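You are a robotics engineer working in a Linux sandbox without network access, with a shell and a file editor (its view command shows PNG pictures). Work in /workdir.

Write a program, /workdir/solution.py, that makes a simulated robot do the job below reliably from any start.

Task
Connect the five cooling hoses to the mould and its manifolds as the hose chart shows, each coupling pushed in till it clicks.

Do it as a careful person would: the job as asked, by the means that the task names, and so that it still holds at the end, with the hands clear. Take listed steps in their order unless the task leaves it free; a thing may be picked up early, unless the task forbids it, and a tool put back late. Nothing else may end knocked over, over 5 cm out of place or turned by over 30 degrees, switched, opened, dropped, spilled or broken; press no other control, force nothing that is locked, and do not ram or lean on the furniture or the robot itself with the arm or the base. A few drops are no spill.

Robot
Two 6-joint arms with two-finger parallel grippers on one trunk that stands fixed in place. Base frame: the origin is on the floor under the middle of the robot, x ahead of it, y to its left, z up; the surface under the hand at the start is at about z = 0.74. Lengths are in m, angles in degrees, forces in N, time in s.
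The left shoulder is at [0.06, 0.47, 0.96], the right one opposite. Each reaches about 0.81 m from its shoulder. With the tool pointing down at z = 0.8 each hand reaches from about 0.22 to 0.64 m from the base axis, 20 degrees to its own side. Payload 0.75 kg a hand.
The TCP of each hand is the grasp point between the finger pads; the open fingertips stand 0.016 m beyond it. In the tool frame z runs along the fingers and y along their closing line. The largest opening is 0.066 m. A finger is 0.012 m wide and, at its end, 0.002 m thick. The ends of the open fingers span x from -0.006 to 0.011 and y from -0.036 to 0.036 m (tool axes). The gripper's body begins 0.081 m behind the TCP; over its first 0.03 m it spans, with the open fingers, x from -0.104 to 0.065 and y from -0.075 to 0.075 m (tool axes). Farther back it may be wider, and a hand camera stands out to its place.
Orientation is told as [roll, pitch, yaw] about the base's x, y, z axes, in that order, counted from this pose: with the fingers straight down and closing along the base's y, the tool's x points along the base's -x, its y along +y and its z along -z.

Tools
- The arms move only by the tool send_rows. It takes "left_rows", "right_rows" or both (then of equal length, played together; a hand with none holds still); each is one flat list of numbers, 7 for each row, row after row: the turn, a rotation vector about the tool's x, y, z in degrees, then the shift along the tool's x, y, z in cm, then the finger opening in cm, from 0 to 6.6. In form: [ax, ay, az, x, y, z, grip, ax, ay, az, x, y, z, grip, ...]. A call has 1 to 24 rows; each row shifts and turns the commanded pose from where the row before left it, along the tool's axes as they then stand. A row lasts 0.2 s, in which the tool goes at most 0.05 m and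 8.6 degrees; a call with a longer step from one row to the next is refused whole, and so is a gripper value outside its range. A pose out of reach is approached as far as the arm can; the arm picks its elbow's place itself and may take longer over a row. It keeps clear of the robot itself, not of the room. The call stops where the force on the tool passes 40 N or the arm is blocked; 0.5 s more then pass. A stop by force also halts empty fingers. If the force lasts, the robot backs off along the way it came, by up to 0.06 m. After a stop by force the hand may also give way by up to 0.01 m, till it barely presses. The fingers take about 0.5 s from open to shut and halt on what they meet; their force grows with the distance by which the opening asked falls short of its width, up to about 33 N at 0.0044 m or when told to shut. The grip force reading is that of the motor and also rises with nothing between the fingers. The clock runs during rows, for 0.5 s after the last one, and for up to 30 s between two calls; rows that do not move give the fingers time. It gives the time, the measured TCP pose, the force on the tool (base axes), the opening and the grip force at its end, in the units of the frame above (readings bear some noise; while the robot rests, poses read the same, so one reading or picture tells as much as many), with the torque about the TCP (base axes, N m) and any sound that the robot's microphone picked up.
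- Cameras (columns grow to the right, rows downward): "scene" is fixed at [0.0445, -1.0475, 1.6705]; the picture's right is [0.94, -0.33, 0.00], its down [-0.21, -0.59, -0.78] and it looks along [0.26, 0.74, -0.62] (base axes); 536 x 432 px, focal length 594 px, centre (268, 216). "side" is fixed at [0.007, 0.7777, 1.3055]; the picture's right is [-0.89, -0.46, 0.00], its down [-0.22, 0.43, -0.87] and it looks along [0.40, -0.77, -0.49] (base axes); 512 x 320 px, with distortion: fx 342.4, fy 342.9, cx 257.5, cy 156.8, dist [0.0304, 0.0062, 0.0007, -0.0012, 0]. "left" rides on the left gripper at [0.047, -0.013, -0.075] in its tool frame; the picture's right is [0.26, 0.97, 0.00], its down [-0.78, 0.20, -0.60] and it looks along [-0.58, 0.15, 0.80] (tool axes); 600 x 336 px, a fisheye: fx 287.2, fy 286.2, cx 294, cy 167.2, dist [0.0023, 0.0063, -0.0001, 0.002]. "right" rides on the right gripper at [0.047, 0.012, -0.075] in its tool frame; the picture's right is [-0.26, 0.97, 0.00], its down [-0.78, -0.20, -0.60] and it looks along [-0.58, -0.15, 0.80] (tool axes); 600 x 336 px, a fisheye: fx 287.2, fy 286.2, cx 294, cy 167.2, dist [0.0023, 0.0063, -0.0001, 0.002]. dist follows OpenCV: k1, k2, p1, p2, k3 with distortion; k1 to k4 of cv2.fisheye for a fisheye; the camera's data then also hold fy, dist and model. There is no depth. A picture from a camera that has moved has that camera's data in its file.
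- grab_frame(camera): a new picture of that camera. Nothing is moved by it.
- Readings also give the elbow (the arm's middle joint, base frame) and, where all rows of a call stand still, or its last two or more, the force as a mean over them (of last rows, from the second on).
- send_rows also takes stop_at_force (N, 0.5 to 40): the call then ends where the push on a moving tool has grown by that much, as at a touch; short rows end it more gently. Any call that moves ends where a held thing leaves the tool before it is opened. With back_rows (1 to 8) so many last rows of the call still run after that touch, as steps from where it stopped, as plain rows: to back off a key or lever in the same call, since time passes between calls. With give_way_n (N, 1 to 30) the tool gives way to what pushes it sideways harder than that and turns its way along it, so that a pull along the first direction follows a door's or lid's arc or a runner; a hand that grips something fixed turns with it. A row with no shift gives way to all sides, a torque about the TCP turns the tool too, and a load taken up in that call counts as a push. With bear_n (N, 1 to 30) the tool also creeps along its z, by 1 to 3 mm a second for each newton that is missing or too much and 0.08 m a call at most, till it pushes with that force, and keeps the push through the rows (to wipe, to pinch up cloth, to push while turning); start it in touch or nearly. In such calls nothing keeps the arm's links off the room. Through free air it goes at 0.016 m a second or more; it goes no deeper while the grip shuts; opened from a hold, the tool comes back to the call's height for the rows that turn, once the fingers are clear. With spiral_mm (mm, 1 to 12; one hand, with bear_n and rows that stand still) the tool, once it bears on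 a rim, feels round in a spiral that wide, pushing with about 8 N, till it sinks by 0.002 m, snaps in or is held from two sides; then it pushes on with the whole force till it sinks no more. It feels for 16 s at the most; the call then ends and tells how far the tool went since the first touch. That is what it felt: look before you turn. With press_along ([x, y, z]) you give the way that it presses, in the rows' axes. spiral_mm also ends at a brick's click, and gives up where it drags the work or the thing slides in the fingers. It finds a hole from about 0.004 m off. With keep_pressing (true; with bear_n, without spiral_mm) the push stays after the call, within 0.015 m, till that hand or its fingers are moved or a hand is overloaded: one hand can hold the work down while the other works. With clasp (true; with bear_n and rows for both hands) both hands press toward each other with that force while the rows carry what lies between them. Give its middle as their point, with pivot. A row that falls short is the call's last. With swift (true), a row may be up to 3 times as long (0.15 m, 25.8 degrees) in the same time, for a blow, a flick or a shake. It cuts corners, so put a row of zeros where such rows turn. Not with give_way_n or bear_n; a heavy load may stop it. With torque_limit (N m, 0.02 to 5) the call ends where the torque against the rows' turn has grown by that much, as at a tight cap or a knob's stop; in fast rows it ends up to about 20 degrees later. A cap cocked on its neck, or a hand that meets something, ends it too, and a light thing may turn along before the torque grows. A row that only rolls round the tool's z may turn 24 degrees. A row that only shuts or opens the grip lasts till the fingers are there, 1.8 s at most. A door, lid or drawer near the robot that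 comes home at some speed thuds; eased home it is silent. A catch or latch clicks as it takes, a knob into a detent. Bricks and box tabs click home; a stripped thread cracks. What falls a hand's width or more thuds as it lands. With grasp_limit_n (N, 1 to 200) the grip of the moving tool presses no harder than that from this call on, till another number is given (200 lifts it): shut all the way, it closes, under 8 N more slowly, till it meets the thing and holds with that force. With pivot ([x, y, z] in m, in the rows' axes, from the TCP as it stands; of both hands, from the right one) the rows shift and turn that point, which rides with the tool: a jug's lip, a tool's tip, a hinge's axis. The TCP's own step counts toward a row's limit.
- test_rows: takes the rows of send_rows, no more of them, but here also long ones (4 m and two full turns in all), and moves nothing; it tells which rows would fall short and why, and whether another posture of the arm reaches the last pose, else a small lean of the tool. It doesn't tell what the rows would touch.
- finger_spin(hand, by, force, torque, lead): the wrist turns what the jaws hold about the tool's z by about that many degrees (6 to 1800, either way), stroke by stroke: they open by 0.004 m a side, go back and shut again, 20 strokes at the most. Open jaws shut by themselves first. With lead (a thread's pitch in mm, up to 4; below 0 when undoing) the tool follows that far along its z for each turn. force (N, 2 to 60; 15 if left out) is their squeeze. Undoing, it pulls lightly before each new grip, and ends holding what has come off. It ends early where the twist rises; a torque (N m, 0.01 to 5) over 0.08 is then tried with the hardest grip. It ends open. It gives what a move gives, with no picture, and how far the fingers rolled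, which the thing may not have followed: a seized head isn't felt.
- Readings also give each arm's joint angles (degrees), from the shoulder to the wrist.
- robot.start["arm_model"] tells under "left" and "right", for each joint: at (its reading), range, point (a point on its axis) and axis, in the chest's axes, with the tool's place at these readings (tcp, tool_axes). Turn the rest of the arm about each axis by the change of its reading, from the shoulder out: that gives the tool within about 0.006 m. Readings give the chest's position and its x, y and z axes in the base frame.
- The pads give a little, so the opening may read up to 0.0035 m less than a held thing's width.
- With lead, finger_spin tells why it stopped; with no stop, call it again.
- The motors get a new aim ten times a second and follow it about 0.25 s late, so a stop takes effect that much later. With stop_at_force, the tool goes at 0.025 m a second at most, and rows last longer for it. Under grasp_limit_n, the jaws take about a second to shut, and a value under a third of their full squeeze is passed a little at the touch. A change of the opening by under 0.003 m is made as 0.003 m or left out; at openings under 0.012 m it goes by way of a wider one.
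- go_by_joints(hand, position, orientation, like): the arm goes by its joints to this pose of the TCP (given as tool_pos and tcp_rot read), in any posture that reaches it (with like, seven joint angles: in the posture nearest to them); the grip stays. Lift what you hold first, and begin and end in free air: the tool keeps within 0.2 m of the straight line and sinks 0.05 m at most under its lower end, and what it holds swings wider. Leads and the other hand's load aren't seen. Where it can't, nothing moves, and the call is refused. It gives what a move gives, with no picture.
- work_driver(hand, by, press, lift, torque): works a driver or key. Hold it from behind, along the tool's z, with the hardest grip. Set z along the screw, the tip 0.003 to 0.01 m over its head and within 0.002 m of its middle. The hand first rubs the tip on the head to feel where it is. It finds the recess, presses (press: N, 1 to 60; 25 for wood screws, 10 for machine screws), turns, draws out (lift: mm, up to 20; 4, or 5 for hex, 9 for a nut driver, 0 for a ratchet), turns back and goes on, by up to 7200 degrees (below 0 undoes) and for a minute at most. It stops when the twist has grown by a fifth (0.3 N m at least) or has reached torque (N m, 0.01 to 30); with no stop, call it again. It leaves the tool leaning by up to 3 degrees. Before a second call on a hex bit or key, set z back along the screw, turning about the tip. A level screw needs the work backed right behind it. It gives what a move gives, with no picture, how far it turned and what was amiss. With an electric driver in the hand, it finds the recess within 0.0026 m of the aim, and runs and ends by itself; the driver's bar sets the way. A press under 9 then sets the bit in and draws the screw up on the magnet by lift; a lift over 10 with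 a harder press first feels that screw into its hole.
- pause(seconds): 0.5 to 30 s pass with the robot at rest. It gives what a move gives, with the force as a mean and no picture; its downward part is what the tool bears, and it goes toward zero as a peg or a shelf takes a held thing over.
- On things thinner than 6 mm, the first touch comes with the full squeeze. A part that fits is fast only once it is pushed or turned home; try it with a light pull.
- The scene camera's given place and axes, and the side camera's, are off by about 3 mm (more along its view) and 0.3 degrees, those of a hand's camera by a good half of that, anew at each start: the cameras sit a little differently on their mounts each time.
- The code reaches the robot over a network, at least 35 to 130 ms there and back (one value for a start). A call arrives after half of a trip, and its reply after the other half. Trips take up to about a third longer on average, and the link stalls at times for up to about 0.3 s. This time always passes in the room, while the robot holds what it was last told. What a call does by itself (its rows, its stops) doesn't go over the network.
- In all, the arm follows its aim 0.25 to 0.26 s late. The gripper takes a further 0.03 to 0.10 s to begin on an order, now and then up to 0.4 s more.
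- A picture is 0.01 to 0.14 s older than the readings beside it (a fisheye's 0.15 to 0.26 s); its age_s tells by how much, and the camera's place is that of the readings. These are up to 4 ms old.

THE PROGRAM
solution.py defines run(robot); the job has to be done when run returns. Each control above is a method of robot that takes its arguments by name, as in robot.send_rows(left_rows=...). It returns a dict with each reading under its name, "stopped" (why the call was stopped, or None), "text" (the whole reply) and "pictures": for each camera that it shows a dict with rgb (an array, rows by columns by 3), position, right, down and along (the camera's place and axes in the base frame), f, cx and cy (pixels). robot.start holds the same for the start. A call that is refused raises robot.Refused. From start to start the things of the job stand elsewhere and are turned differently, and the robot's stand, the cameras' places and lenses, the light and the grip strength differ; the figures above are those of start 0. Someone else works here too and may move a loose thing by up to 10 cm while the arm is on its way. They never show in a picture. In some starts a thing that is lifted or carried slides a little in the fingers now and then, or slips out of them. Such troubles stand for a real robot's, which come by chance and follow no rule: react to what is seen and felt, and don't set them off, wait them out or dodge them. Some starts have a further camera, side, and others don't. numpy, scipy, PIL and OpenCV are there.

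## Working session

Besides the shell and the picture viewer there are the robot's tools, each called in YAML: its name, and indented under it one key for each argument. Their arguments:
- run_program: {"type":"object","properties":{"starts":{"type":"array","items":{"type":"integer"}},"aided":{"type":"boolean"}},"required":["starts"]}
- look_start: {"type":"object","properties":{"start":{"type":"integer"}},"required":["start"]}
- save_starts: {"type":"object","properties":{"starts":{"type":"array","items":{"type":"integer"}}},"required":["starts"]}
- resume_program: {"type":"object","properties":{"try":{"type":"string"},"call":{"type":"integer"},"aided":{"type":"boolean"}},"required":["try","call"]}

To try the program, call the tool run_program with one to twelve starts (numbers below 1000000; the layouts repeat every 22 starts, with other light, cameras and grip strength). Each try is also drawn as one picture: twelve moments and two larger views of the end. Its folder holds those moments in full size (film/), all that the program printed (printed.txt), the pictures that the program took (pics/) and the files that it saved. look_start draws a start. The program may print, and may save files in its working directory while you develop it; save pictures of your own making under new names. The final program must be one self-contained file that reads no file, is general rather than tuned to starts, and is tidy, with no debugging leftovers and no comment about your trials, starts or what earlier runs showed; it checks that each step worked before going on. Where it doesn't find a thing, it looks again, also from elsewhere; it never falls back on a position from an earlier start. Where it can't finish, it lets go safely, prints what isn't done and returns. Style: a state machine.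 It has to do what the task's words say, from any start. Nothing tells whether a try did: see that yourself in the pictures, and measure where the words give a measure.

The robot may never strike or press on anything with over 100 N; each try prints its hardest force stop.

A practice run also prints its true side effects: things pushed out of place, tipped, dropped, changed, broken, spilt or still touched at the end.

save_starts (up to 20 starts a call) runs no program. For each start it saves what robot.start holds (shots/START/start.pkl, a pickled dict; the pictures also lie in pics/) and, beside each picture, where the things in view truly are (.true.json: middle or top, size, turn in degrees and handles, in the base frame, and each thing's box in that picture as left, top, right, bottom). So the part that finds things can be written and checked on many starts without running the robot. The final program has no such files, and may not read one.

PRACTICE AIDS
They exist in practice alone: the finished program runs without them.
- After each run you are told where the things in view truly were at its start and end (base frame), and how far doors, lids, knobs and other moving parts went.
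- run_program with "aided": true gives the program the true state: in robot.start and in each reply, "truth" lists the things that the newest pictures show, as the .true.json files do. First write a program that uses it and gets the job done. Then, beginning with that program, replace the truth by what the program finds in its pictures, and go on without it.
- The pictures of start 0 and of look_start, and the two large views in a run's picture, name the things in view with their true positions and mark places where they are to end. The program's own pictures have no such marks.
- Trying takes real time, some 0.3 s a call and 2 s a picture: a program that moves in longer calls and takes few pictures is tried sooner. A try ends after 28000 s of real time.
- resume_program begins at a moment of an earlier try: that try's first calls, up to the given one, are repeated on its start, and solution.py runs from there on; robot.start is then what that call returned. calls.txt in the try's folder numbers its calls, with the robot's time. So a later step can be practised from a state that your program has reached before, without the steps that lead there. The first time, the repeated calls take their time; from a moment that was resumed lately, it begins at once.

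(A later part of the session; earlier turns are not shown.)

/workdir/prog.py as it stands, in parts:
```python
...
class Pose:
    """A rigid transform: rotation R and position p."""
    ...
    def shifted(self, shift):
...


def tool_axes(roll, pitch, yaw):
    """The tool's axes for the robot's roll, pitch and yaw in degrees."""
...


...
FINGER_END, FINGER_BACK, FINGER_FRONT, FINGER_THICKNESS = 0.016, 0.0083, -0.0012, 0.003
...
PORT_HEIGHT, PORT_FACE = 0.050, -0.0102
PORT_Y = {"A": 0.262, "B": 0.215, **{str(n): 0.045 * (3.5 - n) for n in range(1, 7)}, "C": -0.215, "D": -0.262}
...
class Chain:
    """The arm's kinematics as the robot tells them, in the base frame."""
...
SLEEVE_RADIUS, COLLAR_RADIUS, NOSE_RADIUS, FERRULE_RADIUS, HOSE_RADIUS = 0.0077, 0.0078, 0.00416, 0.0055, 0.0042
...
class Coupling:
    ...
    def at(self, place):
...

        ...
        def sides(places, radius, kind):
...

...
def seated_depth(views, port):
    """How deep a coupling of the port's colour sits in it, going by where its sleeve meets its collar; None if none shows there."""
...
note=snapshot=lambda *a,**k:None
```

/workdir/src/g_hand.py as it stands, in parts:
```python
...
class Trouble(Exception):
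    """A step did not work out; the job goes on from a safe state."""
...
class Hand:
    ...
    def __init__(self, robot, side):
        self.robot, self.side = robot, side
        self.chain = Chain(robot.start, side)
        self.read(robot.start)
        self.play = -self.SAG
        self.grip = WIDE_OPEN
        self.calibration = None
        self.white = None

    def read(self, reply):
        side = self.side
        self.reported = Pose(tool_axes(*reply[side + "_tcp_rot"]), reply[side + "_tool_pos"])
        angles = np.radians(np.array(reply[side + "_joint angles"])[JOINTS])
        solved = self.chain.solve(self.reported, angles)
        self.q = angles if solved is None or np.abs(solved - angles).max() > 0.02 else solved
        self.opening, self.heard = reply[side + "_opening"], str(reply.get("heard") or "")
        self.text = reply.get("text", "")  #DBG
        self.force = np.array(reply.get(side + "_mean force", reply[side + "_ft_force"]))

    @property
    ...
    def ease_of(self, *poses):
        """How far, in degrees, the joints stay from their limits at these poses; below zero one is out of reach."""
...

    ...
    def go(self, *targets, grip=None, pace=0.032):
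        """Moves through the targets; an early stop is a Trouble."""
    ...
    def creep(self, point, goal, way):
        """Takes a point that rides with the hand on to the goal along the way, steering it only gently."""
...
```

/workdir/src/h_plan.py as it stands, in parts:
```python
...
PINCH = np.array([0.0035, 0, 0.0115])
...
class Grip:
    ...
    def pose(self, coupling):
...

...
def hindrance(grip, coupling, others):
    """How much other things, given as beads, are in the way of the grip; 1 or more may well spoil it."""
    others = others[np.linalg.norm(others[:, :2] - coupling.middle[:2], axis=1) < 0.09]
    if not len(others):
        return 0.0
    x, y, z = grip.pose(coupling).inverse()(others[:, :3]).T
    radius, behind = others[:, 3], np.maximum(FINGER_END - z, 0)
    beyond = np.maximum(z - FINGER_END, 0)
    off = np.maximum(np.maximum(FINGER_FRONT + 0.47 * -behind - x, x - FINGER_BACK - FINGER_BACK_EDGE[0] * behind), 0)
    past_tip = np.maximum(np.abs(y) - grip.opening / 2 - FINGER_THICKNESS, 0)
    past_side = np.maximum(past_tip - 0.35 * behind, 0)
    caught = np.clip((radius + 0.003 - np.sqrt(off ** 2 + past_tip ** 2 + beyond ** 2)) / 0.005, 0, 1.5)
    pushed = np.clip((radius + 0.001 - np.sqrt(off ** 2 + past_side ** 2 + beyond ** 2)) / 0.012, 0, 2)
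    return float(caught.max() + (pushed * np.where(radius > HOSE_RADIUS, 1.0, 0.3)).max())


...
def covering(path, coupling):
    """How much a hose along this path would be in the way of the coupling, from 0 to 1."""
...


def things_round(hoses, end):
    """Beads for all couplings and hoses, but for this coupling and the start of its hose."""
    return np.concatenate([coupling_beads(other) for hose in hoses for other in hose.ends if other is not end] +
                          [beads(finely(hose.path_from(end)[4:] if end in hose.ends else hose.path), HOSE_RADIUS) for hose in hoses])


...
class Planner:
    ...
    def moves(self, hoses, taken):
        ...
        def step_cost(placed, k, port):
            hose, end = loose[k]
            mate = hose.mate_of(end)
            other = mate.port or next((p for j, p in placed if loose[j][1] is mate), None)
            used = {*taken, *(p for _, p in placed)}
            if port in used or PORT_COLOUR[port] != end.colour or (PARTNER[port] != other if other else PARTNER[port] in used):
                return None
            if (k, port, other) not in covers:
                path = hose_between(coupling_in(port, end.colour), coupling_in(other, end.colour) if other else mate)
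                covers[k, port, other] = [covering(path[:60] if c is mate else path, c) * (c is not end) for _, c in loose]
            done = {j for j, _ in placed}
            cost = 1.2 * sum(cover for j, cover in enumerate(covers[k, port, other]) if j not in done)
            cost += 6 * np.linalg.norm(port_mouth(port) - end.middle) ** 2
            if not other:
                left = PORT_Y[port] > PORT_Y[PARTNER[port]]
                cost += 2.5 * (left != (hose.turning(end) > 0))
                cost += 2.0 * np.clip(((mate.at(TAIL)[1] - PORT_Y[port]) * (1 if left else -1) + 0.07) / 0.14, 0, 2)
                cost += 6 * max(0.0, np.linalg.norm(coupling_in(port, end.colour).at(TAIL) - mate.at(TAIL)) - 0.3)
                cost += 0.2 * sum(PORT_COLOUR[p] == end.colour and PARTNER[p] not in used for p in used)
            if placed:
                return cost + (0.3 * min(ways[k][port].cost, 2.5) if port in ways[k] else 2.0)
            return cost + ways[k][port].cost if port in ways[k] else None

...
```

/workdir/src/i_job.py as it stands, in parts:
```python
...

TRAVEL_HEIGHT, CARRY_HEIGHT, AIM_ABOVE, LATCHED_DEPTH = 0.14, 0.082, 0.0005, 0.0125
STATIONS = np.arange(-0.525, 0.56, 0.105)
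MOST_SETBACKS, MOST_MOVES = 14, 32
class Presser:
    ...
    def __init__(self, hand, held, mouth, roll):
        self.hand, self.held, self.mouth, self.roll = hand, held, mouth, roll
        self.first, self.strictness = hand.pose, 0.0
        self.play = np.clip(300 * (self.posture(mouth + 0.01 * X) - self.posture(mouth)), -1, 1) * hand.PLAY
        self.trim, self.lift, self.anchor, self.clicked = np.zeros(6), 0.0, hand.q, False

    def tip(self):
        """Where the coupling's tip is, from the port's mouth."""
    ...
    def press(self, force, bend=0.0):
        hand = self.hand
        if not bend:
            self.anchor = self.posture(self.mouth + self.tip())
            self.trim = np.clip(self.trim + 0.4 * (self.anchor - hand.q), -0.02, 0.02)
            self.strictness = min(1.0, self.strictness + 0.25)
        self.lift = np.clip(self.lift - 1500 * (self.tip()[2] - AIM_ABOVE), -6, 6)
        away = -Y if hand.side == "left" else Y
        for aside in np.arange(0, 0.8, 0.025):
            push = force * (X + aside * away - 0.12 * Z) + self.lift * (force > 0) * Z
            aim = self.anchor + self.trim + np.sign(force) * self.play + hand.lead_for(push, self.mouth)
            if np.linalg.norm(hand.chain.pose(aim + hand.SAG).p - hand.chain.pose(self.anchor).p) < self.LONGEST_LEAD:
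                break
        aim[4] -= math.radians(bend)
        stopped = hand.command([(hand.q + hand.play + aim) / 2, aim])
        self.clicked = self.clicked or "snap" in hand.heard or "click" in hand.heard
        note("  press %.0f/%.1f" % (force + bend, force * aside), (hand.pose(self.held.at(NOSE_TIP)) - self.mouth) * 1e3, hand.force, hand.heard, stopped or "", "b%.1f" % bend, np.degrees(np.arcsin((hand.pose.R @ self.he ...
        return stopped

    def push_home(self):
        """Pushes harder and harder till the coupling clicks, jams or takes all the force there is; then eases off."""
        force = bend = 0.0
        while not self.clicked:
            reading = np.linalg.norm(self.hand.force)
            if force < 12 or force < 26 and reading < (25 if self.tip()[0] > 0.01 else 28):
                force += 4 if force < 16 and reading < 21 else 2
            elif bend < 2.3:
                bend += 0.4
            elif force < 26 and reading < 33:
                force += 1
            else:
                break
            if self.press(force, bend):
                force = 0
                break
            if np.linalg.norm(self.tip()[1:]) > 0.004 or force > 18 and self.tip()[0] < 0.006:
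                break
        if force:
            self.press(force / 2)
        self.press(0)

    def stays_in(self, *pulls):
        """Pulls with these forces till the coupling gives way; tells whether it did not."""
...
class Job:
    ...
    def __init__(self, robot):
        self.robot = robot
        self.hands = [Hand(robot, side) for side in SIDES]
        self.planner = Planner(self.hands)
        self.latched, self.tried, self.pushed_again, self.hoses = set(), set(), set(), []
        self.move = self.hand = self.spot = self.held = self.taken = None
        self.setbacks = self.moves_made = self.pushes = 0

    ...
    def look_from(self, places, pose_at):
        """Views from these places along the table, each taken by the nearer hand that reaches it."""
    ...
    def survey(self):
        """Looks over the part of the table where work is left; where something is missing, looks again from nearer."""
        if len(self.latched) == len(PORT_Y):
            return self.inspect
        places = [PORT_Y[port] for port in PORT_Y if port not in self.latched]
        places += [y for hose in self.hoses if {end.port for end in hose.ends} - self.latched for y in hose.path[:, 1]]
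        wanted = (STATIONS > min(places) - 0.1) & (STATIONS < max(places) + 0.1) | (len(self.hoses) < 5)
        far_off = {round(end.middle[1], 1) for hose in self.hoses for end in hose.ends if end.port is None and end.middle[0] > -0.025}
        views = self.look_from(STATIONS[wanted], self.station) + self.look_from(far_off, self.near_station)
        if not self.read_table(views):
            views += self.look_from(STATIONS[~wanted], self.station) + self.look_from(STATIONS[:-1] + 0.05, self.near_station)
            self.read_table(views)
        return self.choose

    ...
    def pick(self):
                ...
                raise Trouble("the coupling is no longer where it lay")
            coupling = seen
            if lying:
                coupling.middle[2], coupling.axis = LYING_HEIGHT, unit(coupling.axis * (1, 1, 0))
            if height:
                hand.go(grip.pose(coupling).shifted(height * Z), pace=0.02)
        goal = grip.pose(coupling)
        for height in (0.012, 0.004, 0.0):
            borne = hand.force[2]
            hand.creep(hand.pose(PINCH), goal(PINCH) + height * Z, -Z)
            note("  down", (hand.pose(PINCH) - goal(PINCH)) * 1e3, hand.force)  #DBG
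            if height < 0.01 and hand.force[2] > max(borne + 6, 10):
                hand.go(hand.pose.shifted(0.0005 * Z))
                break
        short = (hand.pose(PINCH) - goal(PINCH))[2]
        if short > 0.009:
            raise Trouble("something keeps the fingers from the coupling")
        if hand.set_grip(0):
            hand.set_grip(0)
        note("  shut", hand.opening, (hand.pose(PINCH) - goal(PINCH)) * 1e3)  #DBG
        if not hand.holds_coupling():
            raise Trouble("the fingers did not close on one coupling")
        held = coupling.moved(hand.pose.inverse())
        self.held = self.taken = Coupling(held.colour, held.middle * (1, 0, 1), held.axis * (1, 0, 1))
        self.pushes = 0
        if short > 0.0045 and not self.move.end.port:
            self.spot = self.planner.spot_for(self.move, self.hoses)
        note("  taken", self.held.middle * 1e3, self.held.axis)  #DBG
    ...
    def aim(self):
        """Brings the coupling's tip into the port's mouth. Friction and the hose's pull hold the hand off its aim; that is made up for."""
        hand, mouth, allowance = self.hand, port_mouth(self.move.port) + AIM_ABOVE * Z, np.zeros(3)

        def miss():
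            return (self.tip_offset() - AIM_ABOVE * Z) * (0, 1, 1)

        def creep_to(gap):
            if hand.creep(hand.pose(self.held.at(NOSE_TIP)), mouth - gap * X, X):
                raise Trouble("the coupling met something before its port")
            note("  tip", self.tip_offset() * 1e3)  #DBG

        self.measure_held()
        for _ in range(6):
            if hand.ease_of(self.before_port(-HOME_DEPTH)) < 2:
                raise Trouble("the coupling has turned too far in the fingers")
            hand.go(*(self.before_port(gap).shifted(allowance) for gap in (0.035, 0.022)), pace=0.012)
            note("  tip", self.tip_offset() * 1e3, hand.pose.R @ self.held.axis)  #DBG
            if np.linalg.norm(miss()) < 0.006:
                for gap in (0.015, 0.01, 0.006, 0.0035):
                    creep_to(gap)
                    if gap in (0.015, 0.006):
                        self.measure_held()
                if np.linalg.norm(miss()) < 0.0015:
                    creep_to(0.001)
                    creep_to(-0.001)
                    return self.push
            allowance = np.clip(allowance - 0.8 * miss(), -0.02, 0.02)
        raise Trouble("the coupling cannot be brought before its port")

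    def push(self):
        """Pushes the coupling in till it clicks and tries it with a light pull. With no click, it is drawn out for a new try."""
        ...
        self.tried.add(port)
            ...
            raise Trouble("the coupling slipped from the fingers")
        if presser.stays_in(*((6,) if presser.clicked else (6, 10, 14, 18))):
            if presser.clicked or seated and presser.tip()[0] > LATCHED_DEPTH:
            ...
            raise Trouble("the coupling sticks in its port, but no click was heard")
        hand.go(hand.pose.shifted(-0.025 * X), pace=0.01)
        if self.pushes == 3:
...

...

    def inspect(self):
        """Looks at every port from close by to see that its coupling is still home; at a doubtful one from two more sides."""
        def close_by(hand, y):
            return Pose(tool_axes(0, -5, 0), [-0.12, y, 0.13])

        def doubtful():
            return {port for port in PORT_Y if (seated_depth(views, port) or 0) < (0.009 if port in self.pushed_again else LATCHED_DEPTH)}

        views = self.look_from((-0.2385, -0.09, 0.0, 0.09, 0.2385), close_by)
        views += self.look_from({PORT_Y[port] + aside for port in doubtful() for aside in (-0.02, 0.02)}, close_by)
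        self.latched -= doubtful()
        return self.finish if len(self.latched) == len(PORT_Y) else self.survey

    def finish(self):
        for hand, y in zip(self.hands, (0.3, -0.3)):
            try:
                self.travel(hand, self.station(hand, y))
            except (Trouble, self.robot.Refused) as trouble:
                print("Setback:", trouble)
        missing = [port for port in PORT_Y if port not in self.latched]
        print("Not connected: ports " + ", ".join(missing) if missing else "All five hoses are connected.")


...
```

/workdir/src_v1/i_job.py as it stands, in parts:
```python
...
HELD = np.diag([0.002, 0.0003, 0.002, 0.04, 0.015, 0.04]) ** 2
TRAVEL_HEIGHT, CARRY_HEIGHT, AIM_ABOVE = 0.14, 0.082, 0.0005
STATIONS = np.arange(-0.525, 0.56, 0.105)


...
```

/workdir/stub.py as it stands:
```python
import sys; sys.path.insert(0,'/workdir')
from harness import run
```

```bash
cd /workdir && cp -r src src_v2 && python3 - <<'E'
def sub(p,a,b):
    s=open(p).read(); assert s.count(a)==1,(p,a,s.count(a)); open(p,'w').write(s.replace(a,b))
H='src/h_plan.py'; J='src/i_job.py'; G='src/g_hand.py'
sub(H,'''    """How much other things, given as beads, are in the way of the grip; 1 or more may well spoil it."""''',
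'''    """How much other things, given as beads, are in the way of the grip; 1 or more may well spoil it. What a port holds is firm."""''')
sub(H,'''    radius, behind = others[:, 3], np.maximum(FINGER_END - z, 0)
    beyond = np.maximum(z - FINGER_END, 0)
''','''    radius, behind, beyond = others[:, 3], np.maximum(FINGER_END - z, 0), np.maximum(z - FINGER_END, 0)
    firm = np.clip((others[:, 0] + 0.08) / 0.03, 0, 1) * (others[:, 2] > PORT_HEIGHT - 0.012)
''')
sub(H,'''    pushed = np.clip((radius + 0.001 - np.sqrt(off ** 2 + past_side ** 2 + beyond ** 2)) / 0.012, 0, 2)
    return float(caught.max() + (pushed * np.where(radius > HOSE_RADIUS, 1.0, 0.3)).max())
''','''    pushed = np.maximum(radius + 0.001 + 0.001 * firm - np.sqrt(off ** 2 + past_side ** 2 + beyond ** 2), 0) / 0.012
    return float(caught.max() + (pushed * (np.where(radius > HOSE_RADIUS, 1.0, 0.3) + 4 * firm)).max())
''')
sub(H,'''def things_round(''','''def beneath(port, coupling):
    """How much a coupling plugged into this port would bar the fingers from this loose one, from 0 to 1."""
    x, y, _ = coupling.at(-0.006)
    return float(np.clip((0.052 - abs(y - PORT_Y[port])) / 0.012, 0, 1) * np.clip((x + 0.09) / 0.025, 0, 1))


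def things_round(''')
sub(H,'''[covering(path[:60] if c is mate else path, c) * (c is not end) for _, c in loose]''',
'''[(covering(path[:60] if c is mate else path, c) + 2 * beneath(port, c)) * (c is not end) for _, c in loose]''')
sub(G,'''        self.chain = Chain(robot.start, side)
        self.read(robot.start)
''','''        self.chain, self.sounds = Chain(robot.start, side), []
        self.read(robot.start)
''')
sub(G,'''        self.opening, self.heard = reply[side + "_opening"], str(reply.get("heard") or "")
        self.text = reply.get("text", "")  #DBG
        self.force = np.array(reply.get(side + "_mean force", reply[side + "_ft_force"]))
''','''        self.opening, self.force = reply[side + "_opening"], np.array(reply.get(side + "_mean force", reply[side + "_ft_force"]))
        self.sounds.append(str(reply.get("heard") or ""))

    def heard(self, word, since=0):
        """Whether such a sound came with one of this hand's readings from that one on."""
        return any(word in sound for sound in self.sounds[since:])
''')
sub(J,'''TRAVEL_HEIGHT, CARRY_HEIGHT, AIM_ABOVE, LATCHED_DEPTH = 0.14, 0.082, 0.0005, 0.0125
''','''TRAVEL_HEIGHT, CARRY_HEIGHT, AIM_ABOVE = 0.14, 0.082, 0.0005
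CATCH_DEPTH, SNUG_DEPTH = 0.0116, 0.0134
''')
sub(J,'''        self.trim, self.lift, self.anchor, self.clicked = np.zeros(6), 0.0, hand.q, False

''','''        self.trim, self.lift, self.anchor, self.first_reading = np.zeros(6), 0.0, hand.q, len(hand.sounds)

    @property
    def clicked(self):
        return self.hand.heard("snap", self.first_reading) or self.hand.heard("click", self.first_reading)

''')
sub(J,'''        self.clicked = self.clicked or "snap" in hand.heard or "click" in hand.heard
''','')
sub(J,'hand.force, hand.heard, stopped','hand.force, hand.sounds[-1], stopped')
sub(J,'''        """Pushes harder and harder till the coupling clicks, jams or takes all the force there is; then eases off."""''',
'''        """Pushes harder and harder till the coupling clicks, jams or takes all the force there is; then on to its stop; then eases off."""''')
sub(J,'''        if force:
            self.press(force / 2)
''','''        if force and self.clicked:
            force = np.clip(force, 17, 22)
            if not self.press(force) and np.linalg.norm(self.hand.force) < 28:
                self.press(force, 0.6)
        if force:
            self.press(force / 2)
''')
sub(J,'''        self.latched, self.tried, self.pushed_again, self.hoses = set(), set(), set(), []
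''','''        self.latched, self.tried, self.not_snug, self.pushed_again, self.hoses = set(), set(), set(), set(), []
''')
sub(J,'''        if len(self.latched) == len(PORT_Y):
            return self.inspect
        places''','''        if len(self.latched) == len(PORT_Y) or any(hand.heard("pop") for hand in self.hands):
            return self.inspect
        places''')
sub(J,'''            borne = hand.force[2]
            hand.creep(hand.pose(PINCH), goal(PINCH) + height * Z, -Z)
            note("  down", (hand.pose(PINCH) - goal(PINCH)) * 1e3, hand.force)  #DBG
            if height < 0.01 and hand.force[2] > max(borne + 6, 10):
                hand.go(hand.pose.shifted(0.0005 * Z))
                break
        short = (hand.pose(PINCH) - goal(PINCH))[2]
        if short > 0.009:
            raise Trouble("something keeps the fingers from the coupling")
''','''            borne = hand.force[2]
            stopped = hand.creep(hand.pose(PINCH), goal(PINCH) + height * Z, -Z)
            note("  down", (hand.pose(PINCH) - goal(PINCH)) * 1e3, hand.force)  #DBG
            if stopped or (hand.pose(PINCH) - goal(PINCH))[2] > 0.017:
                break
            if height < 0.01 and hand.force[2] > max(borne + 6, 10):
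                hand.go(hand.pose.shifted(0.0005 * Z))
                break
        short = (hand.pose(PINCH) - goal(PINCH))[2]
        if short > 0.009:
            raise Trouble("something keeps the fingers from the coupling")
''')
sub(J,'''        for _ in range(6):
            if hand.ease_of(self.before_port''','''        for tolerance in np.linspace(0.0015, 0.0027, 6):
            if hand.ease_of(self.before_port''')
sub(J,'''                if np.linalg.norm(miss()) < 0.0015:''','''                if np.linalg.norm(miss()) < tolerance:''')
s=open(J).read()
a=s.index('        if presser.stays_in(*((6,)'); b=s.index('        hand.go(hand.pose.shifted(-0.025 * X), pace=0.01)')
s=s[:a]+'''        if presser.clicked or seated and port in self.not_snug:
            if presser.stays_in(6):
                self.latched.add(port)
                self.pushed_again |= {port} if seated else set()
                return self.let_go
        elif presser.stays_in(6, 10, 14, 18, 22):
            self.held = None
            raise Trouble("the coupling sticks in its port, but no click was heard")
'''+s[b:]
a=s.index('    def inspect(self):'); b=s.index('    def finish(self):')
s=s[:a]+'''    def inspect(self):
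        """Looks at the latched couplings from close by to see that they are still home; at a doubtful one from two more sides."""
        def close_by(hand, y):
            return Pose(tool_axes(0, -5, 0), [-0.12, y, 0.13])

        def doubtful():
            depths = {port: seated_depth(views, port) or 0.0 for port in sorted(self.latched)}
            return {port: depth for port, depth in depths.items() if depth < (CATCH_DEPTH if port in self.pushed_again else SNUG_DEPTH)}

        places = [y for y in (-0.2385, -0.09, 0.0, 0.09, 0.2385) if any(abs(PORT_Y[port] - y) < 0.03 for port in self.latched)]
        views = self.look_from(places, close_by)
        views += self.look_from({PORT_Y[port] + aside for port in doubtful() for aside in (-0.02, 0.02)}, close_by)
        short = doubtful()
        self.latched -= set(short)
        self.not_snug = {port for port, depth in short.items() if depth >= CATCH_DEPTH}
        for hand in self.hands:
            hand.sounds.clear()
        return self.finish if len(self.latched) == len(PORT_Y) else self.survey

'''+s[b:]
open(J,'w').write(s)
E
python3 build.py; cat t5.py
```

```text
# offline planner on the true layouts
import harness,time,sys
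from lay import *
import prog
prog.note=lambda *a:print('   ',*a)
class R: pass
def job_for(s):
    d=load(s); r=R(); r.start=d; job=Job(r); p=np.mean([x[0] for x in mould(s)],0); p=np.array([0.48 if p[0]<0.5 else 0.535,round(p[1]/0.05)*0.05,.74])
    for h in job.hands:
        v=View(d['pictures'][h.side],h.side,.066); h.calibration=Calibration(h.chain,Pose(np.eye(3),p),h.reported.inverse()@v.reported,0.015)
    T=[t for t in truth(s) if 'hose' in t['name'] and 'bin' not in t['name'] or 'coupling' in t['name']]
    for i,t in enumerate(T):
        if t['name'].endswith('hose') and i+2<len(T) and 'coupling' in T[i+1]['name'] and 'coupling' in T[i+2]['name']:
            ends=[Coupling(t['name'].split()[0],np.array(c['centre'])-p,rotation(np.radians(c['yaw']+90)*Z)@X) for c in T[i+1:i+3]]
            h=Hose.__new__(Hose); h.ends=tuple(ends); h.colour=ends[0].colour; h.path=hose_between(*ends)[::3]; job.hoses.append(h)
    return job
if __name__=='__main__':
  for s in map(int,sys.argv[1:]):
    job=job_for(s); t=time.time(); print(s,len(job.hoses)); prog.note=lambda *a:None
    out=[]
    while True:
        M=job.planner.moves(job.hoses,job.latched)
        if not M: break
        m=M[0]; spot=job.planner.spot_for(m,job.hoses) if m.roll is None else None
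        out.append('%s%s l%d%s %.1f'%(m.hand.side[0],m.port,m.grip.lean,'' if m.roll==0 else ' r%s'%m.roll,m.cost)+(' SPOT %s'%(spot and spot.middle[:2]) if m.roll is None else ''))
        if m.roll is None and not spot or len(out)>14: break
        c=spot or coupling_in(m.port,m.end.colour); m.end.middle,m.end.axis,m.end.port=c.middle,c.axis,c.port
        if c.port: job.latched.add(c.port)
        mate=m.hose.mate_of(m.end); gap=m.end.at(TAIL)-mate.at(TAIL); dd=np.linalg.norm(gap)
        if dd>0.28 and not mate.port: mate.middle[:2]+=gap[:2]/dd*(dd-0.28)
        m.hose.path=hose_between(*m.hose.ends)[::3]
    print('  ',' | '.join(out),'  %.0fs'%(time.time()-t))
```

```bash
cd /workdir && (python3 t5.py 0 1 2 3 4 5 6 7 8 9 10 > tmp/p1.txt 2>&1 & python3 t5.py 11 12 13 14 15 16 17 18 19 20 21 > tmp/p2.txt 2>&1; wait); cat tmp/p1.txt tmp/p2.txt | cut -c1-260
```

```text
0 5
   rC l17 0.1 | l2 l25 0.5 | lB l17 0.1 | r5 l25 0.4 | l1 l17 0.4 | lA l17 0.2 | r4 l25 r8 0.9 | r6 l17 0.4 | rD l9 0.3 | l3 l17 r-8 1.2   13s
1 5
   rD l17 0.1 | lA l9 0.3 | l2 l17 0.1 | l3 l9 r-8 0.8 | l1 l25 0.1 | r4 l0 rNone 2.4 SPOT [-0.1 -0.3] | r4 l17 r24 1.8 | rC l9 0.3 | lB l9 2.7 | r6 l25 2.8 | r5 l25 r8 3.7   24s
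2 5
   rC l25 0.1 | l4 l25 0.1 | l2 l17 0.1 | l3 l9 0.4 | lB l9 0.3 | r6 l9 r8 1.2 | rD l9 0.3 | l5 l31 1.7 | l1 l0 rNone 2.4 SPOT [-0.1  0.4] | l1 l9 0.4 | lA l9 0.4   19s
3 5
   rC l25 0.1 | l2 l25 0.1 | lB l9 0.3 | l1 l17 0.1 | r6 l25 0.4 | rD l17 0.1 | l3 l17 0.7 | lA l9 0.3 | r5 l25 r8 1.2 | l4 l25 1.1   13s
4 5
   rC l25 0.1 | lB l17 0.2 | l2 l25 0.2 | l1 l17 0.2 | lA l9 0.3 | l3 l25 0.5 | l4 l31 1.0 | r5 l25 r8 1.1 | r6 l25 0.4 | rD l17 0.2   13s
5 5
   rC l9 0.3 | r4 l25 0.3 | r6 l9 0.3 | rD l9 0.3 | r3 l25 0.8 | r5 l25 0.7 | l2 l25 r-8 1.0 | lB l25 0.1 | l1 l25 0.4 | lA l9 0.3   18s
6 5
   rD l17 0.1 | lB l17 0.2 | l3 l25 0.3 | l2 l17 0.1 | l1 l25 0.5 | lA l9 0.3 | r6 l25 0.5 | l5 l25 r-16 1.4 | r4 l0 rNone 2.5 SPOT [-0.1 -0.3] | r4 l17 r24 1.7 | rC l17 3.5   28s
7 5
   l3 l25 0.1 | rC l25 0.1 | l2 l17 0.1 | lB l9 0.3 | l1 l17 0.2 | lA l9 0.3 | l5 l25 0.8 | l4 l25 0.5 | r6 l17 r16 1.4 | rD l17 0.2   16s
8 5
   rC l25 0.1 | l4 l25 0.3 | lB l9 0.3 | l5 l25 0.8 | l3 l17 0.1 | l2 l17 0.2 | l1 l17 0.1 | lA l9 0.4 | r6 l25 r8 1.0 | rD l25 0.1   18s
9 5
   l2 l25 0.1 | lB l9 0.3 | rC l25 0.1 | l3 l17 0.5 | l1 l9 0.3 | lA l9 0.3 | l4 l31 1.4 | r6 l17 0.6 | rD l17 0.2 | r5 l9 r16 2.3   17s
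10 5
   rC l17 0.1 | l2 l17 0.1 | lB l9 0.3 | l3 l17 0.5 | l1 l25 0.3 | lA l9 0.3 | l5 l25 r-16 1.5 | r4 l25 r16 1.5 | r6 l17 0.7 | rD l17 0.1   16s
11 5
   rC l25 0.1 | l2 l17 0.1 | l3 l25 0.1 | l5 l25 0.8 | l4 l25 0.4 | lB l9 1.3 | l1 l17 0.1 | lA l9 0.3 | r6 l17 r16 1.4 | rD l17 0.2   12s
12 5
   rC l17 0.2 | l2 l25 0.1 | l3 l25 0.5 | lB l17 0.2 | l1 l9 0.4 | lA l9 0.5 | r5 l25 r8 1.0 | r6 l9 r8 0.9 | r4 l25 r16 1.5 | rD l17 0.3   12s
13 5
   l2 l25 0.1 | l3 l17 0.6 | lB l9 0.3 | l1 l9 0.3 | lA l9 0.3 | r6 l25 0.5 | rD l17 0.1 | r5 l25 r8 1.0 | r4 l25 r16 1.5 | rC l25 0.4   16s
14 5
   l2 l25 0.1 | rD l17 0.1 | lB l17 0.2 | l3 l25 0.5 | l1 l9 0.3 | lA l9 0.3 | r5 l25 r8 1.1 | r6 l25 0.4 | rC l25 0.1 | r4 l25 r16 3.9   13s
15 5
   l2 l25 0.1 | rD l17 0.2 | rC l25 0.1 | r5 l25 r8 1.2 | lA l9 0.3 | l1 l17 0.3 | l3 l25 0.3 | r6 l25 2.8 | l4 l25 3.2 | lB l17 2.5   20s
16 5
   rC l25 0.1 | lA l9 0.3 | l1 l25 0.1 | l4 l31 1.0 | r6 l17 0.7 | rD l9 0.3 | l5 l25 r-16 1.4 | l2 l17 0.1 | l3 l25 0.5 | lB l17 0.4   15s
17 5
   l2 l25 0.3 | r6 l25 0.4 | l3 l17 0.7 | lB l9 0.3 | l1 l9 0.3 | lA l9 0.3 | r5 l25 r8 1.0 | r4 l17 r24 1.7 | rC l17 0.1 | rD l17 0.3   13s
18 5
   l2 l17 0.1 | l4 l25 0.3 | l3 l17 0.3 | lB l9 0.3 | l1 l9 0.3 | lA l9 0.3 | rC l25 0.1 | r6 l25 r8 1.0 | rD l25 0.1 | l5 l31 1.3   18s
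19 5
   l2 l25 0.1 | lB l17 0.2 | rD l17 0.1 | r6 l25 0.4 | r5 l31 1.1 | l4 l25 0.9 | l3 l25 0.3 | l1 l9 0.4 | lA l9 0.3 | rC l25 2.4   13s
20 5
   r5 l25 0.1 | lB l25 0.1 | rC l9 0.3 | l1 l25 0.4 | lA l17 0.2 | r3 l25 1.0 | r4 l25 0.3 | r6 l25 0.3 | rD l9 0.5 | l2 l25 r-8 1.2   15s
21 5
   r5 l25 0.1 | lB l17 0.1 | rC l9 0.3 | r4 l25 0.3 | r6 l9 0.3 | rD l9 0.3 | l2 l31 1.0 | l3 l25 r-16 1.5 | l1 l17 0.6 | lA l17 0.2   15s
```

```bash
cd /workdir && cp stub.py solution.py
```

```text
(no output)
```

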